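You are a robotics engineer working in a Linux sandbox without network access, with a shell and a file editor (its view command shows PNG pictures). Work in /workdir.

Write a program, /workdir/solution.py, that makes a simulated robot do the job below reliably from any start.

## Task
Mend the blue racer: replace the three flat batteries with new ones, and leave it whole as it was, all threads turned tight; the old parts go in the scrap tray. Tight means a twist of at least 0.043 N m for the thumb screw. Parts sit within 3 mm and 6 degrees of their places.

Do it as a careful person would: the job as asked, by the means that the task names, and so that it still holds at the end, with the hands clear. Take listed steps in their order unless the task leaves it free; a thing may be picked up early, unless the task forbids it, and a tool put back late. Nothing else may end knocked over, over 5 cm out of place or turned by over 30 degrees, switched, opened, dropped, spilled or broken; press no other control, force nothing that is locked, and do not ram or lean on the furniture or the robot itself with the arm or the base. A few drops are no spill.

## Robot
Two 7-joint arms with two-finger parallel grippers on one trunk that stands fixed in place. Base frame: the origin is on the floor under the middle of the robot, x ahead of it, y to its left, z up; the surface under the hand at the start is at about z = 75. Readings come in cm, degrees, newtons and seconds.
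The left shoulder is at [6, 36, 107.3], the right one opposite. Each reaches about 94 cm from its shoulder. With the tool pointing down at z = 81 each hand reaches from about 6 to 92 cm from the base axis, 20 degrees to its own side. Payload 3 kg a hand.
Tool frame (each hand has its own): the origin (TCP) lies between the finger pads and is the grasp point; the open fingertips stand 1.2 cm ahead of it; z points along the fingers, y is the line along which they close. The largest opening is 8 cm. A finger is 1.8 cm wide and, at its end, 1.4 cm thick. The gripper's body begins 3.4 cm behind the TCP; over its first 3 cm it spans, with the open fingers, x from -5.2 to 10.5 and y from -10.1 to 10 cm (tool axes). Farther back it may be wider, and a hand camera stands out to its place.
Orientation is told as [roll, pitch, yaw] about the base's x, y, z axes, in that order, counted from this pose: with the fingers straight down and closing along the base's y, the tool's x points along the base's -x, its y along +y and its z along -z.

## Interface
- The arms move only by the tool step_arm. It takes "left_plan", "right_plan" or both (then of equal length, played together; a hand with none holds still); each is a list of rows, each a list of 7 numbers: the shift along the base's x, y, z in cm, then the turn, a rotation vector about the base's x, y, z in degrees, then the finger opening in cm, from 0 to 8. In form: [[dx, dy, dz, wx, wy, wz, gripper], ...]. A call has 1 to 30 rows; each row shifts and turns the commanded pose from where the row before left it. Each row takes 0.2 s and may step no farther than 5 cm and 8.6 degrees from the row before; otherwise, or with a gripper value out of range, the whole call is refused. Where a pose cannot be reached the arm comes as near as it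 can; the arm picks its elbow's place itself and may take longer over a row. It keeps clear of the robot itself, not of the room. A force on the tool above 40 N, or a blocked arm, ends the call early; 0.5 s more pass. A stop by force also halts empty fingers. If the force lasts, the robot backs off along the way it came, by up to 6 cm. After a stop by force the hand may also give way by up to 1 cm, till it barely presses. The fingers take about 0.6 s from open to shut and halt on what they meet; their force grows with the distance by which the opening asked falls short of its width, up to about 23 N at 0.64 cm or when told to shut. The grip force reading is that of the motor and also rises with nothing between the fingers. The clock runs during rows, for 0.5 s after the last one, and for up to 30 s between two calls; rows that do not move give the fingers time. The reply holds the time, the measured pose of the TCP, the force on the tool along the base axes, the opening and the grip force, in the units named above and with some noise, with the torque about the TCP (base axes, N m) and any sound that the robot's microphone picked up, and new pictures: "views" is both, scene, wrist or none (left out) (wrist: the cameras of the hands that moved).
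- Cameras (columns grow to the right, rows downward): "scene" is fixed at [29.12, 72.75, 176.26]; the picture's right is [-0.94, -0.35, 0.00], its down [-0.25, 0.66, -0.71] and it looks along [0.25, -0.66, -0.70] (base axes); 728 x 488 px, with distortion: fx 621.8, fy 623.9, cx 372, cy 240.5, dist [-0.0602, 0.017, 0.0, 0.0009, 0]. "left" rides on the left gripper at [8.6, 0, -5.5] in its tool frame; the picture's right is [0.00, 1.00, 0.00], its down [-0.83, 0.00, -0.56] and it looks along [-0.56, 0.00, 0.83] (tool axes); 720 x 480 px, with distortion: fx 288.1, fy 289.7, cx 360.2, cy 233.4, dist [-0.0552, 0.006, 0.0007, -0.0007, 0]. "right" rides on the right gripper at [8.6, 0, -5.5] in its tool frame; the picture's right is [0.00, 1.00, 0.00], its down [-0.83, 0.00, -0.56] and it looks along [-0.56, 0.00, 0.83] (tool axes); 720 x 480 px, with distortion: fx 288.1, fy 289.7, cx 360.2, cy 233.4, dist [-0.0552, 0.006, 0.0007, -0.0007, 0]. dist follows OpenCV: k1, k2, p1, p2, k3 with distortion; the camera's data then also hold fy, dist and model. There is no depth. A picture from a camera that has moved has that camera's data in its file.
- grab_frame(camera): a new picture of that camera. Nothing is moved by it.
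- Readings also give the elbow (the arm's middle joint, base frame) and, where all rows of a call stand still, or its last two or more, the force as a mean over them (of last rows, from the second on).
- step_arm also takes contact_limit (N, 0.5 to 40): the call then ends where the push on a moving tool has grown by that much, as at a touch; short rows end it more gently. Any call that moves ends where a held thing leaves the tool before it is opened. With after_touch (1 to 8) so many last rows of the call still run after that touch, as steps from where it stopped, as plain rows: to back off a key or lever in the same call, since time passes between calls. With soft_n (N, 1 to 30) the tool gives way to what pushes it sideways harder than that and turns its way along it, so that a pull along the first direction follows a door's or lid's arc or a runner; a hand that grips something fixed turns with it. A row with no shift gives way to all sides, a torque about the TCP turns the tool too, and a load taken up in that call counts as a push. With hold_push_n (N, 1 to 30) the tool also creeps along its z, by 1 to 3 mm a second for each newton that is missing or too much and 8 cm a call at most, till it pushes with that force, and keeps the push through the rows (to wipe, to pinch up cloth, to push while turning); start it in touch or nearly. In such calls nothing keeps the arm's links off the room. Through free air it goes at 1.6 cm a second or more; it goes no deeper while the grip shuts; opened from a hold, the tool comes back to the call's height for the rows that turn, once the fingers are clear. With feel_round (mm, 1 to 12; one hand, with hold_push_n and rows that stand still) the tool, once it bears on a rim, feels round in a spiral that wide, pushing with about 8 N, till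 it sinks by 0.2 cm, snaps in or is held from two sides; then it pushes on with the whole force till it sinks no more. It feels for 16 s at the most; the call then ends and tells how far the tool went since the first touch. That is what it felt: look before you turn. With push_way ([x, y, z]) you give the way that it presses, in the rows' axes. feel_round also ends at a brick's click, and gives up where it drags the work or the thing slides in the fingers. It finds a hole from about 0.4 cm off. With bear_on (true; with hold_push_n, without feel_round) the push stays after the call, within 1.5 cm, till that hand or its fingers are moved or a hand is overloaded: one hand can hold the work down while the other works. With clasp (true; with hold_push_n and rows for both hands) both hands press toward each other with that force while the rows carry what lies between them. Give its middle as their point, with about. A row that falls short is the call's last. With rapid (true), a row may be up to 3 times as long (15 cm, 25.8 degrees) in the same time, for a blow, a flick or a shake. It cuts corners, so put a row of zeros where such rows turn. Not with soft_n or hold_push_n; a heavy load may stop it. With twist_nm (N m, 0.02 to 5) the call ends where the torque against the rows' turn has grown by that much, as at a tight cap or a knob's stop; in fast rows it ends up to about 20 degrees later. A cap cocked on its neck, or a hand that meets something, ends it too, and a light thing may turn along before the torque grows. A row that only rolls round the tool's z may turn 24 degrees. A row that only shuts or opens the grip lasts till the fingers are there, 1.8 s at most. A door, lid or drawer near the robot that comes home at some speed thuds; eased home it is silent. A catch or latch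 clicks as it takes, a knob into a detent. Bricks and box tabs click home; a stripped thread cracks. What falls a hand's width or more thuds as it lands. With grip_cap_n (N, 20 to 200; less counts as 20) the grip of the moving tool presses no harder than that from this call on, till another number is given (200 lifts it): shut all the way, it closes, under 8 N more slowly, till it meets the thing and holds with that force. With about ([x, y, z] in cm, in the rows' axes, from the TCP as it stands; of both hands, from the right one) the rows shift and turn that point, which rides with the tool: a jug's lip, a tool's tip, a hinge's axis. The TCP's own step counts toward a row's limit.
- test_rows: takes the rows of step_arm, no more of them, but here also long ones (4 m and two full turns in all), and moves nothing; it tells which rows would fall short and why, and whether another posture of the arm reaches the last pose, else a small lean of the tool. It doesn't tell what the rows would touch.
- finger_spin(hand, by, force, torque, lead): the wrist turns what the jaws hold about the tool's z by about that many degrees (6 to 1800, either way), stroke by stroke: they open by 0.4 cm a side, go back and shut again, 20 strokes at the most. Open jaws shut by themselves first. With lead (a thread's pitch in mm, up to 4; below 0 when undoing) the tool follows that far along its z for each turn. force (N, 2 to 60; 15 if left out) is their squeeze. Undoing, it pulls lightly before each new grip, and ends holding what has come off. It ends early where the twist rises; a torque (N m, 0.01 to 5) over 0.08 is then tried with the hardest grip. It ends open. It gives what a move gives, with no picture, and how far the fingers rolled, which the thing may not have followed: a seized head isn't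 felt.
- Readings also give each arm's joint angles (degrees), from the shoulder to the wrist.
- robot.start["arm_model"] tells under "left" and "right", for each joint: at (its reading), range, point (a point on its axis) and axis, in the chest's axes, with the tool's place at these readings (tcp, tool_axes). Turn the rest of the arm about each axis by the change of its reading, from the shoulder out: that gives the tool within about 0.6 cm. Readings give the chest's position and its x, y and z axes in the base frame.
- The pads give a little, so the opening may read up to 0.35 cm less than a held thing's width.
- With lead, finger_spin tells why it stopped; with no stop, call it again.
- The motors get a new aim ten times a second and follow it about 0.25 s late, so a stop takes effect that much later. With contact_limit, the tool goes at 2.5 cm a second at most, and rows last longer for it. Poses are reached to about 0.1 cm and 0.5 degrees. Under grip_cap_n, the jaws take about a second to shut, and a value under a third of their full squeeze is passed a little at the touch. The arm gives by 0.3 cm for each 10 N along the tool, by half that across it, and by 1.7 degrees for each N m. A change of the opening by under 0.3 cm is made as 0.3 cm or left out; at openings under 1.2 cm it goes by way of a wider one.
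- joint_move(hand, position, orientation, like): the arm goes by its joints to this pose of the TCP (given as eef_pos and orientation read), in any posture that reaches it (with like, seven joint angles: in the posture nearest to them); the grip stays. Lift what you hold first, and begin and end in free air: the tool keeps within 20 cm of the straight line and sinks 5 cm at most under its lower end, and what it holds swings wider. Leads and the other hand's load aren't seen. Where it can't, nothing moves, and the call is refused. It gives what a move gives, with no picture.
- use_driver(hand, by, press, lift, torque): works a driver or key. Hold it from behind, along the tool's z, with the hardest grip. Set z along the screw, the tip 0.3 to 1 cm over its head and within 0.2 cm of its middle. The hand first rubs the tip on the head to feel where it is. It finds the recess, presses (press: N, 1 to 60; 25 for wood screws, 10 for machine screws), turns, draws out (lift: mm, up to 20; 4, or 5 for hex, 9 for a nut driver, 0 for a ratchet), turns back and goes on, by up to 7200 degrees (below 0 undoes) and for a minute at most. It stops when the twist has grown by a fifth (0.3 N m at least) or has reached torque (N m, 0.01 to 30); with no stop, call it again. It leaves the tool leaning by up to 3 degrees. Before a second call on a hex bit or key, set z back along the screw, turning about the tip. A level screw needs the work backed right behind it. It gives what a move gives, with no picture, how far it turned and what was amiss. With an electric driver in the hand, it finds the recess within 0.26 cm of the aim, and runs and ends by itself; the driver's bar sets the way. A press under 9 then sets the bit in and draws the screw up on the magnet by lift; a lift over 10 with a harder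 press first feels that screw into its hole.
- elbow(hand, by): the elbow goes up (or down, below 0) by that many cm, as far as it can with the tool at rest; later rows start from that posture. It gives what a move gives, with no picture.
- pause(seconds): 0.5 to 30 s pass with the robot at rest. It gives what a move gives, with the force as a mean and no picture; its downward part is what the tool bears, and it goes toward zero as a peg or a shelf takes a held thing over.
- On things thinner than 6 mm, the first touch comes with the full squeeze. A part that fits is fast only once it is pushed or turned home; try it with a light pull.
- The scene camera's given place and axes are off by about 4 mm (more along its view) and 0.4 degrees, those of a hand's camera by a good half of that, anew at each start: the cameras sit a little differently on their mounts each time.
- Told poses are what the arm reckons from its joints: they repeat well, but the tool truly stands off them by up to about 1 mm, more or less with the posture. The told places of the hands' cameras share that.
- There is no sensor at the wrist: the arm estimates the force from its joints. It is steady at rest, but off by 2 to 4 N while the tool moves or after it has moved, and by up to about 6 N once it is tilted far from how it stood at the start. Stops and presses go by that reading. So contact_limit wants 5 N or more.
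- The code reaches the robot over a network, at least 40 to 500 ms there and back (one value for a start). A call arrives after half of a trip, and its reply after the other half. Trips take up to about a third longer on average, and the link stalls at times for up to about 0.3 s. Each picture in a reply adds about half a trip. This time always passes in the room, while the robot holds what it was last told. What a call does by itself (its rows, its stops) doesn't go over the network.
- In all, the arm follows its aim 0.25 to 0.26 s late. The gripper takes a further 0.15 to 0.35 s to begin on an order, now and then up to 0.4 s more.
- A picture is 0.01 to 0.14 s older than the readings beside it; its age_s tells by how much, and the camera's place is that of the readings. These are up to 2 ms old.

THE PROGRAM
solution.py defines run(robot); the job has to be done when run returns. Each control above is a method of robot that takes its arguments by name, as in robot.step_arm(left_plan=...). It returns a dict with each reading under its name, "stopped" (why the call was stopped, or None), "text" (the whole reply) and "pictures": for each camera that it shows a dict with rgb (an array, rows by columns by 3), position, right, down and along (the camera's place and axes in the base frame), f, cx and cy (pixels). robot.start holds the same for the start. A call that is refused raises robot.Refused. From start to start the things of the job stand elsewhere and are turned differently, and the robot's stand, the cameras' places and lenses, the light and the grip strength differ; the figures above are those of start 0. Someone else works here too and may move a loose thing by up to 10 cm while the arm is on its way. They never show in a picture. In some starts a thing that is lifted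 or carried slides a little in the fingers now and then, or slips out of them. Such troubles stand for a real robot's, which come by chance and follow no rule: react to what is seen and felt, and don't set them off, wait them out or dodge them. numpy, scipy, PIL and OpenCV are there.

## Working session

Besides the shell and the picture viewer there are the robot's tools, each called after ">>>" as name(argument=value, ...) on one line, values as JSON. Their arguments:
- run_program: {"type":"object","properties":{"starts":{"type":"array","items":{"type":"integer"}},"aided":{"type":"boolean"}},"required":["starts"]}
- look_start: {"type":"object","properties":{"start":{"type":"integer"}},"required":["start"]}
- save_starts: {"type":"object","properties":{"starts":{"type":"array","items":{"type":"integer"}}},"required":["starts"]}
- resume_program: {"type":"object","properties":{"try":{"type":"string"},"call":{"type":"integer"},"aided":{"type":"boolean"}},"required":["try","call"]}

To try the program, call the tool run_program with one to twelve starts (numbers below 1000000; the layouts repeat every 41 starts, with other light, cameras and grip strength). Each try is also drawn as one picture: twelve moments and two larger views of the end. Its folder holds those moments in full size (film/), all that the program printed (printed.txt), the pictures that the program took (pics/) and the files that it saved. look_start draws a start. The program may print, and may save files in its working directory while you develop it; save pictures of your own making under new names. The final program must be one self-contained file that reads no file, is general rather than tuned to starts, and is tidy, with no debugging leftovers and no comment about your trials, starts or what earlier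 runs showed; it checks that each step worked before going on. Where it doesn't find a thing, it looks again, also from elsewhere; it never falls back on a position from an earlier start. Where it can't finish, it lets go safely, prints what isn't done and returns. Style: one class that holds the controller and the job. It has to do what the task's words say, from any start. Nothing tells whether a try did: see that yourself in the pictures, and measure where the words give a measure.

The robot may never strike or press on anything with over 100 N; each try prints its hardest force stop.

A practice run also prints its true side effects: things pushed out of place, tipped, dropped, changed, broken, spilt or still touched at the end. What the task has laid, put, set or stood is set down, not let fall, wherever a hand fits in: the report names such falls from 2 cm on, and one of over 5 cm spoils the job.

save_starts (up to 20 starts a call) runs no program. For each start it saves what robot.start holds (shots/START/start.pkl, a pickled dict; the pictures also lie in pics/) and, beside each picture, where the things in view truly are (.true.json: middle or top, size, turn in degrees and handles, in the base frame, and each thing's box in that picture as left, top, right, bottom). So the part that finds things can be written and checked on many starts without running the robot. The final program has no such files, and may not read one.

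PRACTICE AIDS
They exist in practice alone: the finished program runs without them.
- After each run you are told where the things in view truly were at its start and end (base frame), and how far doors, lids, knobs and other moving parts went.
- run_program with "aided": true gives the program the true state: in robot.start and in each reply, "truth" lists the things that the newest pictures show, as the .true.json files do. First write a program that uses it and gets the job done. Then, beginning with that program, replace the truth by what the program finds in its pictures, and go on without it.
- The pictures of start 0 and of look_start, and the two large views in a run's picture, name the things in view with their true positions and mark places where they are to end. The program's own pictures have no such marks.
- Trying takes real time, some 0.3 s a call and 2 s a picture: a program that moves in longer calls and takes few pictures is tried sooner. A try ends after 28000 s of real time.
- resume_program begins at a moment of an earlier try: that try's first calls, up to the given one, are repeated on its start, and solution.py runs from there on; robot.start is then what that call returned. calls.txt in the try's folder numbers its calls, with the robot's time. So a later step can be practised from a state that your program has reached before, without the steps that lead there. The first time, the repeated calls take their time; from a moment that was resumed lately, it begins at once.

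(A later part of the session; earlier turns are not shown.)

```bash
cd /workdir && sed -n 1,480p p2.py
```

```text
# ----------------------------------------------------------------- the jig and the parts

UP = np.array([0.0, 0.0, 1.0])
TABLE_HEIGHT = 75.0

# Colours, as weights on the logarithms of red, green and blue, and the step of an edge.
WARM, ORANGE, RED, PINK, LIGHT = np.float32(
    [[.5, .5, -1], [1, 0, -1], [1, -1, 0], [1, -2, 1], [.33, .34, .33]])
CONTRAST = 0.2

# Heights and places in the car's frame.
TABLE, BOARD, COVER_TOP = -8.1, -6.7, 1.08
SUPPORTS = (TABLE, BOARD, -6.2, -.8, 0, COVER_TOP)
THREAD, STAND = (-5.9, 0), (-10.5, 11.25)
STAND_TOP = -5.5
SLOTS = (0, -2.5, 2.5)
CLIPS = [pose((x, 8.92, -5.4), 180) for x in (-16.7, -20.5, -24.3)]
COVER_SEAT = pose((0, 0, .5))
SCREW_TIGHT, SCREW_LOOSE, SCREW_STOOD = .965, 1.385, -4.825

# The marks by which the car and its board are known.
BODY = (slab(12.5, 5.6, -3, 0, 2.5), -ORANGE)
MAT = (slab(5.85, 3.6, -6.55, -6.55, 0, (-20.75, 8.9)), -ORANGE)
SWITCH = (slab(.22, .3, 0, .33, 0, (9.92, 0)), RED)
SEATED_HEAD = (disc(.77, SCREW_TIGHT - .425, SCREW_TIGHT + .425, THREAD), WARM)
STAND_HOLE = (disc(.25, STAND_TOP, STAND_TOP, STAND), -LIGHT)
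TAB_HOLE = (disc(.25, .3, .3, THREAD), -LIGHT)
THREAD_HOLE = (disc(.21, 0, 0, THREAD), -LIGHT)

# Blocks that a hand has to stay above: x, y, half sizes, top.
JIG = [(0, 0, 99, 99, TABLE), (0, 2.8, 26.9, 12.4, BOARD), (0, 0, 12.5, 5.6, 0),
       (*STAND, 1.5, 1.5, STAND_TOP), (-20.5, 8.9, 5.3, 2.2, -5.4), (0, -37, 60, 20, 20),
       (-6.8, 0, .9, 6.8, -3.6), (11.15, 0, .9, 6.8, -3.6),
       (-13.8, 0, 1.2, 2, -.9), (13.8, 0, 1.2, 2, -.9),
       *[(7.3 * i, 4.8 * j, 2.5, .95, 1.2) for i in (1, -1) for j in (1, -1)],
       *[(2.9 * i, 6.2 * j, 1, .75, -.9) for i in (1, -1) for j in (1, -1)]]

# A loose thing has its origin in its middle. Its looks are the models under which it may
# show, its lies the tilts at which it may come to rest, and its rests (x, y, yaw, tilt)
# free places on the board. A grip is the hand's yaw on the thing, the width that it
# holds, how far up the pads the middle lies, and the hand's largest tilt.
HEAD, SHANK = disc(.77, -.425, .425), disc(.2, -1.575, -.9)
SCREW = dict(
    name="the thumb screw", lies=(90, 180), cell=.13, turns=range(0, 360, 20),
    looks=[[(HEAD, WARM), (SHANK, colour)] for colour in (-ORANGE, LIGHT)],
    grips=[(0, 1.47, .15, 56), (180, 1.47, .15, 56)],
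    rests=[(x, 12.2, 90, tilt) for x in (1.5, 7.5, 13.5) for tilt in (90, 114)])
LID, TAB = slab(4.95, 2.95, -.5, .58, .4), slab(.95, .8, -.5, -.2, .2, THREAD)
COVER = dict(
    name="the cover", lies=(0,), cell=.25, turns=range(0, 360, 8),
    looks=[[(LID, colour), (TAB, colour)] for colour in (-ORANGE, LIGHT)],
    grips=[(0, 5.85, .25, 16), (180, 5.85, .25, 16)],
    rests=[(-20.7, -3, 0, 0), (21.2, -3, 0, 0), (21.2, -3, 180, 0), (3, 12, 0, 0)])
BARREL, PLUS_END = rod(.7, -2.38, 2.38), rod(.7, 1.18, 2.38)
CELL = dict(
    lies=(0,), cell=.15,
    grips=[(0, 4.8, -.47, 40), (180, 4.8, -.47, 40), (90, 1.4, .4, 8), (-90, 1.4, .4, 8)],
    rests=[(x, y, yaw, 0) for x, y in ((-20.7, -3), (20.7, -3), (5, 11.5))
           for yaw in (0, 60, 120, 180, 240, 300)])
FLAT_CELL = dict(CELL, name="a flat battery", turns=range(0, 180, 10),
                 looks=[[(BARREL, colour)] for colour in (LIGHT, -ORANGE, -PINK)])
NEW_CELL = dict(CELL, name="a new battery", turns=range(0, 360, 10),
                looks=[[(BARREL, ORANGE), (PLUS_END, RED)]])
TRAY = dict(
    name="the scrap tray", lies=(0,), cell=.3, turns=range(0, 180, 8),
    looks=[[(np.r_[slab(4.25, 5.25, 1.5, 1.5, .8), slab(4.1, 5.1, -1.5, -1.5, .8)], PINK)]])
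TRAY_WALLS = [(4.3, 0, .4, 5.3, 1.5), (-4.3, 0, .4, 5.3, 1.5),
              (0, 5.3, 4.3, .4, 1.5), (0, -5.3, 4.3, .4, 1.5)]
TRAY_LANES = [pose((x, 0, -.4), yaw) for x in (-2.1, 0, 2.1) for yaw in (0, 180)]


def plus_mark(slot, side):
    return slab(.56, .56, -.8, -.8, 0, (slot, 1.04 * side)), RED


def upright(place_xy, height, yaws=range(0, 360, 45)):
    return [pose((*place_xy, height), yaw) for yaw in yaws]


def hull_of(thing):
    return np.concatenate([shape for shape, _ in thing.looks[0]])


def height_at_rest(thing, tilt):
    return -place(pose(tilt=tilt), thing.looks[0][0][0])[:, 2].min()


def distance(frame, other):
    return np.linalg.norm(frame[:3, 3] - other[:3, 3])


# --------------------------------------------------------------------------- the robot

SIDE = {"left": 1, "right": -1}
OTHER = {"left": "right", "right": "left"}
FINGERTIP = 1.2
SQUEEZE = 22
PALM = np.r_[grid((-1.7, 1.7), np.linspace(-10, 10, 15), [3.4]),
             grid((-3.2, 3.2), np.linspace(-10, 10, 15), [6]),
             grid((2.8, 4, 5.25), (-1.6, 0, 1.6), [3.4]),
             grid((-10.7, -8.8, -7), (-1.9, 0, 1.9), [4.4])]
FINGER = np.r_[grid((-.9, 0, .9), (0, .7, 1.45), [-FINGERTIP]), grid((-.9, .9), [1.5], [.8]),
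               grid((-1.1, 1.1), (.9, 2.3, 3.3), [3.5])]
EASY, HOPELESS = 25, 200


def fingers(opening):
    finger = FINGER + [0, opening / 2, 0]
    return [finger, finger * [1, -1, 1]]


def wrist_roll(hand, stance):
    """About how far the last joint stands from the middle of its range."""
    bearing = np.degrees(np.arctan2(36 - SIDE[hand] * stance[1], stance[0] - 6))
    return bearing + SIDE[hand] * stance[3] + 45


def wound(hand, stance, roll=0):
    """The same stance, with the yaw that brings the last joint nearest to the roll."""
    turns = np.round((roll - wrist_roll(hand, stance)) / 360)
    return stance + np.array([0, 0, 0, 360 * turns * SIDE[hand], 0])


def reach_left(hand, frame):
    """How much farther the arm could stretch at this frame of its hand."""
    wrist = frame[:3, 3] + 20.7 * frame[:3, 2] - [6, 36 * SIDE[hand], 107.3]
    along = wrist @ frame[:3, 2]
    return 71.9 - np.hypot(np.linalg.norm(wrist - along * frame[:3, 2]) - 8.8, along)


def raised(stance, height):
    return stance + np.array([0, 0, height, 0, 0])


def tilts(most):
    return [tilt for tilt in (0, 2, -2, *range(4, 60, 4), *range(-4, -60, -4)) if abs(tilt) <= most]


class BatteryChange:
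    """The controller and the job. A step that goes wrong raises RuntimeError and is begun
    anew; what cannot be found or done at all raises LookupError."""

    def __init__(self, robot):
        self.robot = robot
        self.reading = robot.start
        self.hand = None
        self.opening = {hand: 8.0 for hand in SIDE}
        self.mount = {hand: np.zeros(6) for hand in SIDE}
        self.offset = {hand: np.zeros(3) for hand in SIDE}
        self.car = None
        self.things = []
        self.held = None
        self.misses = []

    # ------------------------------------------------------------------------- moving

    def tool(self, hand=None):
        hand = hand or self.hand
        frame = pose(self.reading[hand + "_eef_pos"] + self.offset[hand])
        turn = Rotation.from_euler("xyz", self.reading[hand + "_orientation"], degrees=True)
        frame[:3, :3] = turn.as_matrix()
        return frame

    def stance(self, hand=None):
        hand = hand or self.hand
        return wound(hand, stance_of(self.tool(hand)), self.reading[hand + "_joint angles"][6] + 45)

    def move(self, change=(0, 0, 0, 0, 0), opening=None, step=3.0, hand=None, wait=1, **options):
        """Sets the fingers, then changes the stance. Tells whether the move was stopped."""
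        hand, change = hand or self.hand, np.array(change, float)
        change[3:] *= abs(change[3:]) > .45
        start, spin = self.stance(hand), not change[[0, 1, 2, 4]].any()
        count = int(np.ceil(max(np.linalg.norm(change[:3]) / step,
                                np.hypot(*change[3:]) / (24 if spin else 7.5)) - 1e-9))
        frames = [frame_of(start + change * (k + 1) / count) for k in range(count)]
        askew = abs(self.tool(hand)[2, 1]) > np.radians(.45) and not spin
        frames.insert(0, self.tool(hand) if askew else frame_of(start))
        rows = [[*(after[:3, 3].round(2) - before[:3, 3].round(2)),
                 *Rotation.from_matrix(after[:3, :3] @ before[:3, :3].T).as_rotvec(degrees=True)]
                for before, after in zip(frames, frames[1:])] + [[0] * 6] * wait
        if opening not in (None, self.opening[hand]):
            self.opening[hand] = opening
            rows.insert(0, [0] * 6)
        if self.opening[hand] == 0:
            options["grip_cap_n"] = SQUEEZE
        for batch in np.array_split(np.c_[rows, [self.opening[hand]] * len(rows)],
                                    (len(rows) + 29) // 30):
            self.reading = self.robot.step_arm(**{hand + "_plan": batch.tolist()}, **options)
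            if self.reading["stopped"]:
                break
        if self.held and self.reading[self.hand + "_width"] < self.held.width - .5:
            lost, self.held = self.held, None
            lost.frame, lost.seen = self.tool() @ lost.grasp, False
            raise RuntimeError(f"{lost.name} left the fingers")
        return bool(self.reading["stopped"])

    def lift(self, height, step=2.0, **options):
        return self.move([0, 0, height, 0, 0], step=step, **options)

    def go(self, aim, hand=None, **options):
        """Goes straight to a stance, where nothing should be in the way."""
        if self.move(aim - self.stance(hand), hand=hand, **options):
            raise RuntimeError("the hand met something on its way")

    def settle(self, aim):
        for _ in range(4):
            error = aim - self.stance()
            if abs(error[:3]).max() < .035 and abs(error[3:]).max() < .6:
                return
            self.move(error * (1 if abs(error[:3]).max() > .15 else .75), contact_limit=8)
        if abs(aim - self.stance())[:3].max() > .3:
            raise RuntimeError("the hand does not get to its place")

    def touch(self, depth, force=5, hand=None):
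        """Goes down until the hand or what it holds bears on something."""
        return self.lift(-depth, step=.1, hand=hand, contact_limit=force)

    def travel(self, aim, opening=None, hand=None):
        """Goes to above a stance, on a level that clears the car."""
        here = self.stance(hand)
        hand_points = np.concatenate([PALM, *fingers(0)])
        level = self.car[2, 3] + 4.3 - min(place(pose(tilt=tilt), hand_points)[:, 2].min()
                                           for tilt in (here[4], aim[4]))
        if here[2] < level - .3:
            self.lift(level - here[2], hand=hand)
        self.go(raised(aim, max(level - aim[2], 0)), hand, opening=opening)

    def descend(self, aim, hand=None):
        self.go(aim, hand, step=.5, contact_limit=9)

    def park(self, hand):
        here = self.stance(hand)
        self.lift(max(TABLE_HEIGHT + 22 - here[2], 0), hand=hand)
        self.move(np.array([42, 47 * SIDE[hand], TABLE_HEIGHT + 33, 0, 0]) - self.stance(hand),
                  step=4, hand=hand)

    def use(self, hand):
        """Makes this the hand at work, with the other one out of its way."""
        if hand != self.hand:
            self.park(OTHER[hand])
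            self.hand = hand

    # ------------------------------------------------------------------------- seeing

    def look(self, hand=None, picture=None):
        """A view from a hand's camera, without the parts that the hand itself covers."""
        hand = hand or self.hand
        picture = picture or self.robot.grab_frame(camera=hand)["pictures"][hand]
        log = cv2.GaussianBlur(np.log(picture["rgb"].astype(np.float32) + 8), (0, 0), .7)
        view = mounted(SimpleNamespace(
            log=log, clear=np.zeros(log.shape[:2], np.uint8), distortion=picture["dist"],
            told_at=picture["position"] + self.offset[hand],
            told_axes=np.array([picture["right"], picture["down"], picture["along"]]),
            focal=np.array([picture["f"], picture["fy"]]),
            centre=np.array([picture["cx"], picture["cy"]])), self.mount[hand])
        view.clear[6:-38, 6:-6] = 1
        for finger in fingers(self.reading[hand + "_width"]):
            pad = finger[finger[:, 2] < 1]
            hide(view, place(self.tool(hand), np.r_[pad, pad * [1, 1, 0] + .8 * UP]))
            hide(view, place(self.tool(hand), finger[finger[:, 2] > 0]))
        if self.held:
            self.see_grasp(view)
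            hide(view, place(self.tool() @ self.held.grasp, hull_of(self.held)))
        return view

    def look_round(self, point, height, yaws, back=0):
        """Views from above a point, with the hand turned to each yaw toward its inside."""
        views = []
        for yaw in yaws:
            turned = pose(point, yaw * SIDE[self.hand])
            aim = wound(self.hand, stance_of(turned @ pose((-back, 0, height))))
            inward = np.array([6, 36 * SIDE[self.hand]]) - aim[:2]
            aim[:2] += inward / np.linalg.norm(inward) * max(
                1 - reach_left(self.hand, frame_of(aim)), 0) * 1.1
            self.travel(aim)
            views.append(self.look())
        return views

    def see_grasp(self, view):
        """Follows how the held thing lies between the fingers."""
        thing, tool = self.held, self.tool()
        looks = thing.looks if "battery" in thing.name else [thing.looks[0][:1]]
        found = max((fit([view], parts, tool @ thing.grasp, [.2, .02, .05, .3, 1, .3], .5,
                         tool[:3, :3]) for parts in looks), key=lambda each: each.match)
        if found.match > .55:
            thing.grasp = within(tool, found.frame)

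    def see_car(self, views, marks):
        """Brings the car's frame up to date from marks near the work."""
        found = fit(views, marks, self.car, [.3, .3, 0, 0, 0, 0], .4)
        if found.match < .45:
            return False
        self.car = found.frame
        return True

    def see(self, thing, views, span=1.0):
        """Looks for a thing near where it is thought to be."""
        turn = 0 if thing is self.screw and self.is_upright() else 6
        found = max((fit(views, parts[:2 if turn and thing is not self.cover else 1], thing.frame,
                         [.6, .6, .03 if len(views) < 2 else .2, 0, 0, turn], span)
                     for parts in thing.looks), key=lambda each: each.match)
        thing.seen = found.match > .5 and not self.is_taken(thing, found.frame)
        if thing.seen:
            thing.frame = found.frame
        return thing.seen

    def is_upright(self):
        return self.screw.frame[2, 2] > .9

    def is_taken(self, thing, frame):
        return any(other.seen and other.name == thing.name and other is not thing
                   and distance(other.frame, frame) < 1.1 for other in self.things)

    def recognise(self, thing, views, middle, half):
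        """Looks for a thing anywhere about the middle, on whatever it may lie."""
        best = SimpleNamespace(score=0)
        for parts, tilt in product(thing.looks, thing.lies):
            heights = self.car[2, 3] + height_at_rest(thing, tilt) + np.array(SUPPORTS)
            for frame in sweep(views, parts[:1], tilt, middle, half, heights, thing.turns,
                               thing.cell, 6):
                found = fit(views, parts[:1], frame, [.5, .5, .5, 4, 4, 6], .4)
                if found.match < .3 or self.is_taken(thing, found.frame):
                    continue
                for half_turn in (0, 180)[:len(parts)]:
                    frame = nudge(found.frame, [0, 0, 0, 0, 0, half_turn], np.eye(3))
                    found_whole = fit(views, parts, frame, [.1, .1, .1, 2, 2, 6])
                    matches = sorted(fit([view], parts[:1], found_whole.frame, [.04] * 3 + [0] * 3)
                                     .match for view in views)
                    score = np.mean(matches[-2:]) + .5 * found_whole.match
                    if score > best.score:
                        best = SimpleNamespace(score=score, frame=found_whole.frame)
        thing.seen = best.score > .9
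        if thing.seen:
            thing.frame = best.frame
        return thing.seen

    def search(self, thing):
        """Looks from all sides where the thing was last, and then along the whole board."""
        last = np.clip(within(self.car, thing.frame)[:2, 3], (-28, -4), (28, 16))
        spots = sorted(product((-22, 0, 22), (-4, 16)), key=lambda s: np.hypot(*(s - last)))
        for spot in [last, *spots]:
            point = place(self.car, [*spot, 0])
            if not self.held:
                self.use("left" if point[1] > 0 else "right")
                self.move(opening=8)
            views = self.look_round(point, 10, (45, -35, -115, -195))
            if self.recognise(thing, views, point, 19):
                return
        raise LookupError(f"{thing.name} is nowhere to be seen")

    def find_car(self, views):
        """Finds the car roughly: two looks from different places have to agree."""
        guess, height = None, TABLE_HEIGHT - TABLE
        for y in (0, 0, 20, -20, 0, 0):
            frame = sweep(views, [BODY, MAT], 0, (65, 0), 50, [height], range(0, 360, 3), .4, 1)[0]
            self.car = fit(views, [BODY, MAT], frame, [1, 1, .3, 0, 0, 2], 1).frame
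            if guess is not None and distance(guess, self.car) < 3:
                return views
            point = (min(self.car[0, 3] - 6, 65), self.car[1, 3] - 4 + y, height)
            guess = self.car
            if not self.held:
                self.use("left" if point[1] > 0 else "right")
            views = self.look_round(point, 20, (35, -45), back=4)
        raise LookupError("the racer is nowhere to be seen")

    def calibrate(self):
        """Finds how the camera sits on the hand at work, from views of the hole in the
        stand, whose height is felt. Returns the views."""
        self.move(opening=3)
        views = self.look_round(place(self.car, (-2, 5, 0)), 13, (40, -70), back=2)
        self.car = fit(views[:1], [SEATED_HEAD, SWITCH, STAND_HOLE], self.car,
                       [1, 1, 0, 0, 0, 2], 1.2).frame
        views += self.look_round(place(self.car, (-5, 3, 0)), 7, (-180, -90, 0))
        hole = place(self.car, (*STAND, STAND_TOP))
        for turn, yaw in enumerate((55, -30, -120, -200)):
            aim = wound(self.hand, np.r_[hole + 5.5 * UP, yaw * SIDE[self.hand], 0])
            if turn == 0:
                self.travel(aim)
            self.descend(aim)
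            views.append(self.look())
        sightings = [(view, fit([view], [STAND_HOLE], self.car, [1, 1, 0, 0, 0, 0], .9))
                     for view in views]
        sightings = [(view, project(view, place(found.frame, (*STAND, STAND_TOP))))
                     for view, found in sightings if found.match > .6]
        if len(sightings) < 5:
            raise RuntimeError("the stand does not show")

        def adjust(hole, height_doubt):
            def errors(x):
                gaps = [project(mounted(view, x[:6]), hole + x[6:]) - pixel
                        for view, pixel in sightings]
                return np.r_[np.ravel(gaps), x[:6] / .6, x[8] / height_doubt]
            solved = least_squares(errors, np.zeros(9), loss="cauchy", x_scale=.1)
            if np.median(abs(solved.fun[:-7])) > .8:
                raise RuntimeError("the views of the stand do not agree")
            return solved.x[:6], hole + solved.x[6:]

        _, hole = adjust(hole, 2)
        aim = wound(self.hand, np.r_[hole + (FINGERTIP + 1.2) * UP, 0, 0])
        self.go(raised(aim, 3), opening=0)
        self.descend(aim)
        if not self.touch(2.2):
            raise RuntimeError("the stand is not felt")
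        hole[2] = self.stance()[2] - FINGERTIP
        self.lift(4)
        self.mount[self.hand], hole = adjust(hole, .01)
        views = [mounted(view, self.mount[self.hand]) for view in views]
        self.car[:3, 3] += hole - place(self.car, (*STAND, STAND_TOP))
        found = fit(views[:5], [SEATED_HEAD, SWITCH, STAND_HOLE], self.car, [.4, .4, 0, 0, 0, 2], .5)
        if found.match < .45:
            raise RuntimeError("the racer is not where it seemed to be")
        self.car = found.frame
        return views

    # ----------------------------------------------------------------------- planning

    def obstacles(self, but):
        """The blocks of the jig and of all loose things but one, for intrusion()."""
        blocks = [(self.car, block) for block in JIG]
        for thing in self.things:
            if thing.seen and thing is not but:
                level = frame_of(stance_of(thing.frame) * [1, 1, 1, 1, 0])
                points = place(within(level, thing.frame), hull_of(thing))
                low, high = points.min(0), points.max(0)
                own = [(*(low + high)[:2] / 2, *(high - low)[:2] / 2, high[2])]
                blocks += [(level, block) for block in (TRAY_WALLS if thing is self.tray else own)]
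        return (np.array([np.linalg.inv(frame @ pose((x, y, top)))[:3]
                          for frame, (x, y, _, _, top) in blocks]),
                np.array([block[2:4] for _, block in blocks])[..., None])

    @staticmethod
    def intrusion(obstacles, points, margin):
        """How deep the deepest of the points is in a block."""
        frames, halves = obstacles
        local = frames[..., :3] @ points.T + frames[..., 3:]
        inside = (halves + margin - abs(local[:, :2])).min(1)
        return max(np.minimum(inside, -local[:, 2]).max(), 0)

    def strain(self, hand, stance, opening, obstacles):
        """How awkward a stance is: by tilt, stretch, twist and lack of room."""
        frame = frame_of(stance)
        reach = reach_left(hand, frame)
        points = place(frame, np.concatenate([PALM - .3 * UP, *fingers(opening)]))
        return (.1 * abs(stance[4]) + .02 * max(15 - reach, 0) + 60 * max(.4 - reach, 0)
                + 3 * max(abs(wrist_roll(hand, stance)) - 158, 0)
                + 60 * self.intrusion(obstacles, points, .15))

    def plan_place(self, hand, thing, grasp, width, goals, obstacles):
        """The easiest stance that brings a held thing to one of the goals."""
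        rolls = thing.looks[0][0][0] is BARREL and abs(grasp[1, 1]) > .9
        best = SimpleNamespace(cost=np.inf)
        for goal in goals:
            stance = stance_of(goal @ np.linalg.inv(grasp))
            for tilt in tilts(24) if rolls else [stance[4]]:
                at = goal[:3, 3] - place(pose(yaw=stance[3], tilt=tilt), grasp[:3, 3])
                aim = wound(hand, np.r_[at, stance[3], tilt])
                cost = self.strain(hand, aim, width + .8, obstacles) + 10 * max(abs(tilt) - 58, 0)
                if cost < best.cost:
                    best = SimpleNamespace(cost=cost, aim=aim, goal=goal)
        return best

    def plan_grip(self, thing, frame, goals, extra=None, hands=SIDE):
        """The easiest grip on a thing at a frame that also serves for one of the goals."""
        obstacles, options = self.obstacles(thing), []
        lie = stance_of(frame)
        on_end = thing is self.screw and abs(frame[2, 2]) > .8
        frames = ([pose(lie[:3], yaw, 0 if frame[2, 2] > 0 else 180) for yaw in range(0, 180, 30)]
                  if on_end else [frame])
        for hand, frame, (turn, width, bite, most) in product(hands, frames, thing.grips):
            for tilt in tilts(0 if on_end and frame[2, 2] > 0 else most):
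                turned = pose(yaw=stance_of(frame)[3] + turn, tilt=tilt)
                pad = [0, 0, bite - FINGERTIP]
                if thing is self.screw and tilt:
                    # A tilted finger holds it nearer to its low corner, to clear the ground.
                    room = height_at_rest(thing, lie[4]) - .26
                    pad[0] = np.sign(tilt) * np.clip(.9 - room / abs(turned[2, 0]), 0, .7)
                aim = wound(hand, stance_of(pose(lie[:3]) @ turned @ pose(-np.array(pad))))
                opening = min(width + 1.4, 7.6)
                cost = self.strain(hand, aim, opening, obstacles) + (hand != self.hand)
                cost += 4 * (abs(turn) == 90) + (extra(hand, aim) if extra else 0)
```

```bash
cd /workdir && sed -n 480,1100p p2.py
```

```text
                cost += 4 * (abs(turn) == 90) + (extra(hand, aim) if extra else 0)
                cost += 12 * sum(h == hand and np.linalg.norm((aim - a) / [1, 1, 1, 15, 15]) < 1
                                 for h, a in self.misses)
                options.append(SimpleNamespace(cost=cost, hand=hand, aim=aim, frame=frame,
                                               width=width, opening=opening, turn=turn))
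        best = SimpleNamespace(cost=np.inf)
        for option in sorted(options, key=lambda each: each.cost):
            if option.cost >= min(best.cost, HOPELESS):
                break
            grasp = within(frame_of(option.aim), option.frame)
            option.cost += self.plan_place(option.hand, thing, grasp, option.width, goals,
                                           obstacles).cost
            best = min(best, option, key=lambda each: each.cost)
        return best

    def free(self, thing, goals):
        """Those goals at which the thing would have the most room."""
        obstacles = self.obstacles(thing)
        shape = np.concatenate([hull_of(thing) * [scale, scale, 0] for scale in (0, .5, 1)])
        crowding = [self.intrusion(obstacles, place(goal, shape), .3) for goal in goals]
        return [goal for goal, crowd in zip(goals, crowding) if crowd < min(crowding) + .05]

    def rests(self, thing):
        return self.free(thing, [
            self.car @ pose((x, y, BOARD + height_at_rest(thing, tilt)), yaw, tilt)
            for x, y, yaw, tilt in thing.rests])

    def on_car(self, frames):
        return [self.car @ frame for frame in frames]

    # ----------------------------------------------------------------------- handling

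    def reach_for(self, thing, plan):
        """Brings the open fingers round a thing, checking on the way that it is there."""
        self.use(plan.hand)
        self.travel(plan.aim, plan.opening)
        planned = thing.frame

        def aim():
            shift = stance_of(thing.frame) - stance_of(planned)
            shift[3] = (shift[3] + 180) % 360 - 180
            return plan.aim + shift * [1, 1, 1, 1, 0]

        self.sight(thing, [self.look()], 1.5)
        self.descend(raised(aim(), 2.3))
        self.sight(thing, [self.look()], .7)
        self.misses.append((plan.hand, aim()))
        self.settle(raised(aim(), 1.5))
        if self.lift(aim()[2] - self.stance()[2], step=.2, contact_limit=6):
            if self.stance()[2] > aim()[2] + .15:
                raise RuntimeError(f"the fingers do not get round {thing.name}")
            self.lift(.1)
        else:
            self.settle(aim())

    def sight(self, thing, views, span):
        """Makes sure of a thing's place: by the car if it is seated there, else by itself."""
        if thing.seat is None:
            if not self.see(thing, views, span):
                raise RuntimeError(f"{thing.name} is not where it was")
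        elif thing is self.cover or not self.see(thing, views, .3):
            marks = [SWITCH, TAB_HOLE if thing is self.cover else THREAD_HOLE]
            found = fit(views, marks, self.car, [.3, .3, 0, 0, 0, 0], .6)
            if found.match > .5 and distance(found.frame, self.car) > .3:
                self.car = found.frame
            thing.frame, thing.seen = self.car @ thing.seat, True

    def close_on(self, thing, plan):
        self.move(opening=0, wait=3)
        if abs(self.reading[self.hand + "_width"] - plan.width) > .35:
            thing.seen, thing.seat = False, None
            raise RuntimeError(f"the fingers have missed {thing.name}")
        self.misses.clear()
        # The pads square the thing up and centre it between them.
        thing.grasp = within(frame_of(plan.aim), plan.frame)
        thing.grasp[[0, 2], 3] = within(self.tool(), thing.frame)[[0, 2], 3]
        thing.width, thing.seat, self.held = plan.width, None, thing

    def take(self, thing, goals, extra=None):
        """Picks a thing up in a grip that serves for one of the goals. If there is no such
        grip, the thing is first laid on a free place where there is one."""
        for _ in range(3):
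            if not thing.seen:
                self.search(thing)
            plan, via = self.plan_grip(thing, thing.frame, goals(), extra), None
            if plan.cost > EASY:
                rests = [rest for rest in self.rests(thing) if distance(rest, thing.frame) > 3
                         and self.plan_grip(thing, rest, goals()).cost < EASY]
                detour = self.plan_grip(thing, thing.frame, rests)
                if detour.cost + 10 < plan.cost:
                    plan, via = detour, rests
            if plan.cost > HOPELESS:
                raise LookupError(f"{thing.name} lies where no hand gets at it")
            self.reach_for(thing, plan)
            if thing is self.cover and distance(thing.frame, self.car @ COVER_SEAT) < 1:
                self.unlatch(plan)
            else:
                self.close_on(thing, plan)
                self.lift(1.8, step=.4)
            self.look()
            if via is None:
                return
            self.lay(via)
            thing.seen = False
        raise RuntimeError(f"{thing.name} gives no good grip")

    def aim_for(self, goals):
        thing = self.held
        return self.plan_place(self.hand, thing, thing.grasp, thing.width, goals,
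                               self.obstacles(thing))

    def lower(self, goal, depth, force=5):
        """Lowers the held thing on a goal from just above it, until it bears. Returns by
        how much it then stands too high."""
        aim = self.aim_for([goal]).aim
        self.settle(raised(aim, depth))
        self.touch(depth + .4, force)
        return self.stance()[2] - aim[2]

    def release(self, room=.8):
        thing, self.held = self.held, None
        thing.frame, thing.seen = self.tool() @ thing.grasp, True
        self.move(opening=min(thing.width + room, 8), wait=2)
        self.lift(3, step=1)

    def lay(self, goals, allowance=.5):
        """Lays the held thing down at the handiest of the goals."""
        for _ in range(3):
            plan = self.aim_for(goals)
            self.travel(plan.aim)
            self.look()
            stopped = self.lift(plan.aim[2] + 2 - self.stance()[2], step=.5, contact_limit=9)
            if not stopped and self.lower(plan.goal, 1.5) < allowance:
                return self.release(1.4 if self.held is self.cover else .8)
            goals = [goal for goal in goals if distance(goal, plan.goal) > 1] or goals
        raise RuntimeError(f"there is no room to lay {self.held.name} down")

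    def insert(self, goals, marks, shifts, allowance, force=5):
        """Brings the held thing into a place on the car or its board that fits it closely.
        Where it stands too high, it is tried again after each of the shifts."""
        plan = self.aim_for(self.on_car(goals))
        goal = within(self.car, plan.goal)
        self.travel(plan.aim)
        if marks and not self.see_car([self.look()], marks):
            self.find_marks(marks)
            self.travel(self.aim_for([self.car @ goal]).aim)
        self.descend(raised(self.aim_for([self.car @ goal]).aim, 2.2))
        view = self.look()
        if marks:
            self.see_car([view], marks)
        for shift in [(0, 0), *shifts]:
            if self.lower(self.car @ pose((*shift, 0)) @ goal, 1.3, force) < allowance:
                return
            self.lift(.8)
        raise RuntimeError(f"{self.held.name} does not go into its place")

    def find_marks(self, marks):
        """Looks for marks of the car from other sides, and then for the car as a whole."""
        for _ in range(2):
            middle = np.mean([shape.mean(0) for shape, _ in marks], 0) * [1, 1, 0]
            views = self.look_round(place(self.car, middle), 8, (0, -90, -180), back=3)
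            if any([self.see_car([view], marks) for view in views]):
                return
            height = self.car[2, 3]
            views = self.find_car(views)
            self.car[2, 3] = height
            self.car = fit(views, [SWITCH, STAND_HOLE, *marks], self.car, [1, 1, 0, 0, 0, 2], 1.2).frame
        raise RuntimeError("the marks on the racer do not show")

    def clear_hand(self):
        """Lays down what the hand holds, and takes the hand up and out of harm's way."""
        if self.held:
            try:
                self.lay(self.rests(self.held))
            except RuntimeError as trouble:
                print(trouble)
        if self.held:
            self.lift(-15, step=.3, contact_limit=6)
            self.release()
        if self.hand:
            self.move(opening=max(self.opening[self.hand], self.reading[self.hand + "_width"] + .8)
                      if self.reading[self.hand + "_width"] < 7.2 else 8)
            self.lift(max(self.car[2, 3] + 6 - self.stance()[2], 0), step=1)

    def persist(self, step, *arguments):
        for _ in range(7):
            try:
                return step(*arguments)
            except RuntimeError as trouble:
                print(trouble)
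                self.clear_hand()
        raise LookupError("a step keeps going wrong")

    # ---------------------------------------------------------------------- the steps

    def add(self, kind, seat, seated=False):
        thing = SimpleNamespace(**kind, frame=self.car @ seat, seat=seat if seated else None,
                                seen=True)
        self.things.append(thing)
        return thing

    def survey(self):
        views = [self.look(hand, self.robot.start["pictures"][hand]) for hand in SIDE]
        self.find_car(views)
        views, car = self.calibrate(), self.car.copy()
        self.use(OTHER[self.hand])
        self.calibrate()
        if distance(car, self.car) < .5:
            self.offset[self.hand] += (car - self.car)[:3, 3]
            self.car = car
        self.things = []
        self.screw = self.add(SCREW, pose((*THREAD, SCREW_TIGHT)), seated=True)
        self.cover = self.add(COVER, COVER_SEAT, seated=True)
        self.flat = [self.add(FLAT_CELL, pose((x, 0, -.1)), seated=True) for x in sorted(SLOTS)]
        self.new = [self.add(NEW_CELL, clip) for clip in CLIPS]
        self.tray = self.add(TRAY, pose((0, 10, BOARD + 1.5)))
        if not self.recognise(self.tray, views[:5], self.car[:3, 3], 35):
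            self.search(self.tray)

    def over_thread(self, height, roll=0):
        """The upright stance over the thread, with the fingertips at a height."""
        stance = np.r_[place(self.car, (*THREAD, height + FINGERTIP)), 0, 0]
        stance[3] = SIDE[self.hand] * (roll - wrist_roll(self.hand, stance))
        return stance

    def feel_head(self):
        """The height of the screw's head above the chassis."""
        aim = self.over_thread(SCREW_LOOSE + 1)
        aim[3] = self.stance()[3]
        self.go(raised(aim, .5))
        self.go(aim, opening=0)
        self.touch(1.6)
        height = self.stance()[2] - FINGERTIP - self.car[2, 3]
        self.lift(1.2)
        return height

    def strokes(self, count, way):
        """Turns the screw by wrist strokes; upward of zero the way undoes it."""
        for _ in range(count):
            self.move([0, 0, 0, self.over_thread(0)[3] - 144 * way - self.stance()[3], 0], 2.6)
            self.move([0, 0, 0, 288 * way, 0], 0)
            if abs(self.reading[self.hand + "_width"] - 1.47) > .3:
                raise RuntimeError("the fingers have missed the screw")

    def centre_on_head(self):
        """Finds the screw's head from two opposite sides, so that the errors cancel."""
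        head = (disc(.77, -.425, .425, THREAD), WARM)
        frames = []
        for roll in (-90, 90):
            self.travel(self.over_thread(3, roll), 3) if roll < 0 else None
            self.descend(self.over_thread(3, roll))
            found = fit([self.look()], [head], self.car @ pose((0, 0, self.head_height - .425)),
                        [.5, .5, 0, 0, 0, 0], .6)
            if found.match < .5:
                return False
            frames.append(found.frame)
        self.car[:2, 3] = np.mean(frames, 0)[:2, 3]
        return True

    def screw_hand(self):
        frame = self.car @ pose((*THREAD, 2.4))
        return max(SIDE, key=lambda hand: reach_left(hand, frame))

    def unscrew(self):
        self.use(self.screw_hand())
        self.head_height = SCREW_TIGHT + .425
        if not self.centre_on_head():
            self.find_marks([SWITCH, SEATED_HEAD])
            raise RuntimeError("the screw's head does not show")
        self.tight_height = self.head_height = self.feel_head()
        for count in (8, 3, 3):
            self.go(self.over_thread(self.head_height + .5), opening=2.6)
            self.descend(self.over_thread(self.tight_height - .21))
            self.settle(self.over_thread(self.tight_height - .21))
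            self.strokes(count, 1)
            self.move(opening=2.6)
            self.lift(1.5)
            self.head_height = self.feel_head()
            if self.head_height > self.tight_height + .33:
                break
        else:
            raise RuntimeError("the screw does not come loose")
        self.go(self.over_thread(self.head_height + .5), opening=2.6)
        self.descend(self.over_thread(self.head_height - .575))
        self.strokes(1, 1)
        self.move(opening=2.6)
        self.lift(2)
        self.screw.seat = None
        self.screw.frame = self.car @ pose((*THREAD, self.head_height - .425))

    def stand_screw(self):
        """Puts the screw, from wherever it is, upright in its stand."""
        screw, goals = self.screw, upright(STAND, SCREW_STOOD)
        if not screw.seen:
            self.find_screw()
        if self.is_upright() and distance(screw.frame, self.car @ goals[0]) < .6:
            return
        self.take(screw, lambda: self.on_car(goals))
        self.insert(goals, [STAND_HOLE], ring(.12), .65)
        self.release(1.4)
        screw.frame = self.car @ goals[0]
        if not self.see(screw, [self.look()], .3):
            raise RuntimeError("the screw has not stayed in its stand")

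    def find_screw(self):
        self.search(self.screw)
        for hole, height in ((STAND, SCREW_STOOD), (THREAD, SCREW_LOOSE)):
            if distance(self.screw.frame, self.car @ pose((*hole, height))) < .6:
                self.screw.frame = pose(self.screw.frame[:3, 3])

    def unlatch(self, plan):
        """Pulls the cover off its catch, while the other hand holds the car down."""
        other = OTHER[self.hand]
        press = self.holding_stance(other, plan.aim)
        outside = press + [-3, 12 * SIDE[other], 10, 0, 0]
        try:
            self.go(outside, other, opening=3)
            self.go(raised(press, 1.2), other, step=2)
            if not self.touch(2.2, 6, other):
                raise RuntimeError("the other hand does not feel the racer")
            self.move(hand=other, wait=8, hold_push_n=15, bear_on=True, push_way=[0, 0, -1])
            self.close_on(self.cover, plan)
            self.lift(1.2, step=.1)
        finally:
            held, self.held = self.held, None
            self.move([0, 3 * SIDE[other], 4, 0, 0], hand=other, step=2)
            self.move(outside - self.stance(other), hand=other)
            self.park(other)
            self.held = held

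    def holding_stance(self, hand, facing):
        """The stance that presses on the chassis in front of the other hand's stance."""
        end = np.sign(frame_of(facing)[:3, 0] @ self.car[:3, 0])
        return wound(hand, stance_of(self.car @ pose((8.7 * end, 0, 1.5), 90 + 90 * end, -25)))

    def room_to_hold(self, hand, aim):
        """The cost of a grip on the seated cover that leaves the other hand no way in."""
        if distance(self.cover.frame, self.car @ COVER_SEAT) > 1:
            return 0
        press = frame_of(self.holding_stance(OTHER[hand], aim))
        return (HOPELESS * (frame_of(aim)[1, 0] * SIDE[hand] > 0)
                + 20 * max(.4 - reach_left(OTHER[hand], press), 0))

    def remove_cover(self):
        if not self.cover.seen:
            self.search(self.cover)
        if self.cover.frame[2, 3] < self.car[2, 3] + BOARD + .8:
            return
        self.take(self.cover, lambda: self.rests(self.cover), self.room_to_hold)
        self.lay(self.rests(self.cover))

    def in_tray(self, cell):
        return (abs(within(self.tray.frame, cell.frame)[:3, 3]) < [4, 5, 1.3]).all()

    def see_tray(self):
        if not self.see(self.tray, [self.look()], 1.5):
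            self.search(self.tray)

    def scrap(self, cell):
        def lanes():
            return self.free(cell, [self.tray.frame @ lane for lane in TRAY_LANES])

        if not cell.seen:
            self.search(cell)
        if self.in_tray(cell):
            return
        self.take(cell, lanes)
        self.travel(self.aim_for(lanes()).aim)
        self.see_tray()
        self.lay(lanes(), 1.5)
        self.travel(self.stance())
        self.see_tray()
        if not self.in_tray(cell):
            raise RuntimeError("a flat battery has missed the tray")

    def read_bay(self):
        """Reads from the marks in the empty bay on which side each slot has its plus."""
        self.use(max(SIDE, key=lambda hand: reach_left(hand, self.car) + 3 * (hand == self.hand)))
        views = self.look_round(self.car[:3, 3], 6, (-90, -180, 0), back=-2)
        self.plus = {}
        for slot in SLOTS:
            match = {side: fit(views, [plus_mark(slot, side)], self.car, [.1, .1, 0, 0, 0, 0], .2).match
                     for side in (1, -1)}
            self.plus[slot] = max(match, key=match.get)
            if match[self.plus[slot]] < match[-self.plus[slot]] + .2:
                self.find_marks([SWITCH, THREAD_HOLE])
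                raise RuntimeError("the marks in the bay do not show")
        marks = [SWITCH, THREAD_HOLE, *(plus_mark(*mark) for mark in self.plus.items())]
        self.car = fit(views, marks, self.car, [.2, .2, 0, 0, 0, .5]).frame

    def cell_seat(self, slot):
        return pose((slot, -.08 * self.plus[slot], -.1), 90 - 90 * self.plus[slot])

    def fill(self, slot):
        seat = self.cell_seat(slot)
        spare = [cell for cell in self.new if cell.seat is None]
        for cell in spare:
            if not cell.seen:
                self.search(cell)
        cell = min(spare, key=lambda each: self.plan_grip(each, each.frame, [self.car @ seat]).cost
                   - HOPELESS * (each.frame[2, 3] > self.car[2, 3] - 1))
        self.take(cell, lambda: [self.car @ seat],
                  lambda hand, aim: EASY * 2 * (abs(frame_of(aim)[:3, 1] @ cell.frame[:3, 1]) < .5))
        marks = [plus_mark(x, self.plus[x]) for x in SLOTS[SLOTS.index(slot):]]
        self.insert([seat], marks, [(0, y) for y in (.07, -.07, .14, -.14, .22, -.22)], .3)
        self.release()
        cell.frame = self.car @ seat
        if not self.see(cell, [self.look()], .3) or distance(cell.frame, self.car @ seat) > .35:
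            cell.seen = False
            raise RuntimeError("a new battery does not lie in its slot")
        cell.seat = seat

    def refit_cover(self):
        self.take(self.cover, lambda: [self.car @ COVER_SEAT], self.room_to_hold)
        self.insert([COVER_SEAT], [], ring(.15) + ring(.3), .12, force=16)
        self.release(1.5)
        self.cover.seat = COVER_SEAT

    def start_screw(self):
        """Takes the screw from its stand, and turns it into its thread."""
        screw, goals = self.screw, upright(THREAD, SCREW_LOOSE, range(-90, 91, 45))
        self.stand_screw()
        self.take(screw, lambda: self.on_car(goals),
                  lambda hand, aim: 10 * (hand != self.screw_hand()))
        self.insert(goals, [TAB_HOLE], ring(.1) + ring(.2), .17)
        self.held = None
        screw.frame = self.car @ goals[0]
        self.car[:2, 3] += (self.tool() @ screw.grasp - screw.frame)[:2, 3]
        self.move([0, 0, 0, self.over_thread(0)[3] - 144 - self.stance()[3], 0])
        self.move(opening=2.6)
        aim = self.over_thread(self.tight_height - .2)
        aim[3] = self.stance()[3]
        self.settle(aim)
        self.strokes(5, -1)
        self.move(opening=2.6)
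        self.lift(1.5)
        self.head_height = self.feel_head()
        if self.head_height > self.tight_height + .25:
            screw.seen = False
            raise RuntimeError("the screw has not caught its thread")

    def tighten(self):
        aim = self.over_thread(self.tight_height - .2)
        self.go(raised(aim, 1.5), opening=2.6)
        stops = 0
        for _ in range(6):
            aim[3] = self.stance()[3]
            self.settle(aim)
            self.reading = self.robot.finger_spin(hand=self.hand, by=540, force=20, lead=.7,
                                                  torque=.06)
            self.opening[self.hand] = self.reading[self.hand + "_width"]
            stops += "twist" in (self.reading["stopped"] or "")
            if stops == 2:
                break
        self.move(opening=2.6)
        self.lift(1.5)
        if stops < 2 or abs(self.feel_head() - self.tight_height) > .1:
            raise RuntimeError("the screw is not tight yet")

    def run(self):
        steps = [("find the racer", self.survey),
                 ("undo the thumb screw", self.unscrew),
                 ("put the screw in its stand", self.stand_screw),
                 ("take the cover off", self.remove_cover),
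                 *[(f"scrap flat battery {k + 1}", lambda k=k: self.scrap(self.flat[k]))
                   for k in range(3)],
                 ("read the bay's marks", self.read_bay),
                 *[(f"fit new battery {k + 1}", lambda k=k: self.fill(SLOTS[k])) for k in range(3)],
                 ("put the cover back", self.refit_cover),
                 ("put the thumb screw back", self.start_screw),
                 ("tighten the thumb screw", self.tighten)]
        try:
            while steps:
                self.persist(steps[0][1])
                steps.pop(0)
            print("The racer is mended.")
        except (LookupError, self.robot.Refused) as trouble:
            print(f"Stopped: {trouble}. Not done: {', '.join(name for name, _ in steps)}.")
            self.clear_hand()
        if self.hand:
            self.park(self.hand)


def ring(radius):
    return [(radius * np.cos(a), radius * np.sin(a)) for a in np.radians([0, 180, 90, 270, 45, 225, 135, 315])]


def run(robot):
    BatteryChange(robot).run()
```

```bash
cd /workdir && cat wrap.py ed.py show.py sm.sh; ls; ls runs 2>/dev/null | tail -20; nproc
```

```text
"""dev wrapper: logs every call, every fit and (aided) the true errors"""
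import sys,pickle,time,traceback,json,os,numpy as np,cv2
import final as F
CFG=json.load(open('/workdir/cfg.json')) if os.path.exists('/workdir/cfg.json') else {}
def r2(x): return np.round(np.asarray(x,float),2).tolist()
def stack(n=4):
    out=[];f=sys._getframe(2)
    while f:
        if f.f_code.co_filename.endswith('final.py') and f.f_code.co_name not in('move','lift','persist','run','<lambda>','<genexpr>','<listcomp>','<dictcomp>','go'): out.append(f.f_code.co_name)
        f=f.f_back
    return '<'.join(out[:n])
class Proxy:
    def __init__(s,r): s.r=r;s.start=r.start;s.Refused=r.Refused;s.f=open('log.txt','w');s.truth=r.start.get('truth') or [];s.hook=None;s.t=0
    def log(s,*a): print(*a,file=s.f,flush=True)
    def __getattr__(s,name):
        def call(**kw):
            if s.hook: kw=s.hook(name,kw) or kw
            r=getattr(s.r,name)(**kw)
            if r.get('truth') and r.get('pictures'): s.truth=r['truth']
            if name=='grab_frame': s.log(f'c{s.r._n-1} PIC',kw['camera']);return r
            h=kw.get('hand') or ('left' if 'left_plan' in kw else 'right');s.t=r['time']
            ex=[t[:170] for t in r['text'].split('\n') if not t.startswith(('time','left_','right_','chest','left joints','right joints','stopped in'))]
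            s.log(f"c{s.r._n-1} {r['time']}",h[0],stack(3),r[h+'_eef_pos'],r[h+'_orientation'],'Fz',r[h+'_wrist_force'][2],'Mz',r[h+'_moment'][2],'w',r[h+'_width'],'j7',r[h+'_joint angles'][6],(r['stopped'] or '')[:60],ex or '')
            return r
        return call
NAMES={'the thumb screw':'thumb screw','the cover':'cell cover','a flat battery':'flat battery','a new battery':'fresh battery','the scrap tray':'scrap tray'}
def true_err(P,thing,frame):
    c=[t for t in P.truth if t['name']==NAMES[thing.name]]
    if not c: return None
    off={'the thumb screw':(0,0,-.575),'the cover':(-.95,0,0),'a new battery':(0,.1,0)}.get(thing.name,(0,0,0))
    p=F.place(frame,off);t=min(c,key=lambda t:np.linalg.norm(t['centre']-p));return r2(p-t['centre']),t['yaw'],t['tilt']
def run(robot):
    P=Proxy(robot);fit0=F.fit;views=[];fits=[]
    def fit(vs,parts,frame,slack,span=0,axes=None):
        r=fit0(vs,parts,frame,slack,span,axes);st=stack(2)
        if not st.startswith('recognise'):
            P.log('     fit',st,[v.n for v in vs],'m',round(r.match,2),'d',r2((F.stance_of(r.frame)-F.stance_of(frame)+180)%360-180))
            fits.append((st,[v.n for v in vs],parts,frame,r.frame,r.match,slack,span,axes))
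        return r
    F.fit=fit;m0=F.mounted
    def mounted(v,m):
        if not hasattr(v,'n'): v.n=len(views);v.call=P.r._n-1;v.truth=P.truth;views.append(v)
        return m0(v,m)
    F.mounted=mounted
    class Job(F.BatteryChange):
        def look(s,hand=None,picture=None):
            v=super().look(hand,picture);v.hand=hand or s.hand;v.tool=s.tool(v.hand);v.width=s.reading[v.hand+'_width'];v.car=None if s.car is None else s.car.copy();v.st=stack(3);return v
        def see(s,thing,vs,*a,**k):
            ok=super().see(thing,vs,*a,**k);P.log('   SEE',thing.name,ok,r2(F.stance_of(thing.frame)),'err',true_err(P,thing,thing.frame));return ok
        def recognise(s,thing,*a,**k):
            t=time.time();ok=super().recognise(thing,*a,**k);P.log('   RECOGNISE',thing.name,ok,r2(F.stance_of(thing.frame)),'err',true_err(P,thing,thing.frame),'t',round(time.time()-t,1));return ok
        def see_grasp(s,v):
            super().see_grasp(v);P.log('   GRASP',s.held.name,r2(F.stance_of(s.held.grasp)),'err',true_err(P,s.held,s.tool()@s.held.grasp))
        def see_car(s,*a,**k):
            ok=super().see_car(*a,**k);P.log('   CAR',ok,r2(F.stance_of(s.car)));return ok
        def calibrate(s):
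            r=super().calibrate();P.log('   CAL',s.hand,r2(s.mount[s.hand]),r2(F.stance_of(s.car)));return r
        def reach_for(s,thing,plan,*a):
            P.log('   PLAN',thing.name,plan.hand,r2(plan.aim),'cost',round(plan.cost,1));return super().reach_for(thing,plan,*a)
        def lower(s,*a,**k):
            e=super().lower(*a,**k);P.log('   LOWER',s.held.name,round(e,2));return e
        def feel_head(s):
            e=super().feel_head();P.log('   HEAD',round(e,2));return e
        def persist(s,step,*a):
            P.log('STEP',getattr(step,'__name__',''));return super().persist(step,*a)
    F.print=lambda *a:(print(f'c{P.r._n-1}',*a),P.log('PRINT',*a))
    job=Job(P)
    if CFG.get('faults'):
        import faults;faults.install(P,job,CFG,stack)
    try: job.run()
    except Exception: P.log(traceback.format_exc());print(traceback.format_exc()[-700:])
    finally:
        for v in views: v.clear=np.packbits(v.clear);del v.log
        pickle.dump((views,fits),open('fits.pkl','wb'));print('t',P.t)
def sub(pairs,f='p2.py'):
    s=open(f).read()
    for a,b in pairs:
        assert s.count(a)==1,(s.count(a),a)
        s=s.replace(a,b)
    open(f,'w').write(s)
"""python3 show.py run pattern [max] [half] [zoom]: overlays of fits"""
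import sys,pickle,re,glob,os,cv2,numpy as np
import final as F
def load(run):
    views,fits=pickle.load(open(f'runs/{run}/fits.pkl','rb'))
    files=sorted(glob.glob(f'runs/{run}/pics/*.png'),key=lambda f:int(os.path.basename(f).split('_')[0]))
    first={h:[f for f in files if os.path.basename(f)==f'000_{h}.png'] for h in F.SIDE};rest=[f for f in files if not os.path.basename(f).startswith('000_')];k=0
    for v in views:
        v.clear=np.unpackbits(v.clear).reshape(480,720)
        if v.call<=0 or 'survey'==v.st.split('<')[0]: v.file=(first[v.hand] or [None])[0]
        else: v.file=rest[k];k+=1
    return views,fits
def ready(v):
    if not hasattr(v,'log'): v.rgb=cv2.imread(v.file)[:,:,::-1].copy();v.log=cv2.GaussianBlur(np.log(v.rgb.astype('f4')+8),(0,0),.7)
    return v
def draw(v,parts,frames,half=100,zoom=2,text=''):
    ready(v);c=F.project(v,F.place(frames[-1],np.mean([p.mean(0) for p,_ in parts],0))).round().astype(int);im=(255*(v.rgb/255.)**.55).astype('u1')[:,:,::-1].copy()
    im[cv2.Canny(v.clear*255,50,100)>0]=(255,0,255)
    im=cv2.warpAffine(im,np.array([[zoom,0,(half-c[0])*zoom+(zoom-1)/2],[0,zoom,(half-c[1])*zoom+(zoom-1)/2]],float),(int(2*half*zoom),)*2,flags=cv2.INTER_CUBIC)
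    for T,col in zip(frames[::-1],((0,255,0),(0,0,255))):
        for P,w in parts:
            o=F.outline(v,T,P,np.eye(3))
            if o:
                for p in o[0][::(1 if col[1] else 3)]: cv2.circle(im,tuple(((p-c+half)*zoom+(zoom-1)/2).round().astype(int).tolist()),1,col,-1)
    cv2.putText(im,text,(3,14),0,.45,(0,255,255));return im
def sheet(ims,cols,f='v/a.png'):
    ims=ims+[0*ims[0]]*(-len(ims)%cols);cv2.imwrite(f,np.vstack([np.hstack(ims[i:i+cols]) for i in range(0,len(ims),cols)]))
np.set_printoptions(suppress=True,linewidth=200,precision=2)
if __name__=='__main__':
    views,fits=load(sys.argv[1]);a=sys.argv[3:]+[None]*3;half=int(a[1] or 110);zoom=float(a[2] or 1.6)
    ims=[draw(views[n],parts,[f0,f1],half,zoom,f'{n} {st} {m:.2f}') for st,ns,parts,f0,f1,m,*_ in fits for n in ns[:1] if re.search(sys.argv[2],f'{st} #{n}#')][:int(a[0] or 15)]
    sheet(ims,int(1800/ims[0].shape[1]))
#!/bin/sh
grep -E "$2" runs/$1/log.txt | cut -c1-${3:-170}
__pycache__
aided.py
build.sh
data.py
dev.py
ed.py
final.py
fitlib.py
head.py
j7.py
mont.py
p1.py
p2.py
pics
runs
shots
show.py
slide.py
sm.sh
solution.py
start0
t1.py
t2.py
t3.py
t4.py
t5.py
t6.py
t7.py
tab.py
v
vis.py
wrap.py
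024_start4
025_start4
026_start11
026_start12
026_start13
026_start14
026_start15
026_start16
026_start17
026_start18
026_start8
026_start9
027_start3
028_start10
028_start13
028_start14
028_start18
028_start26
028_start6
029_start14
2
```

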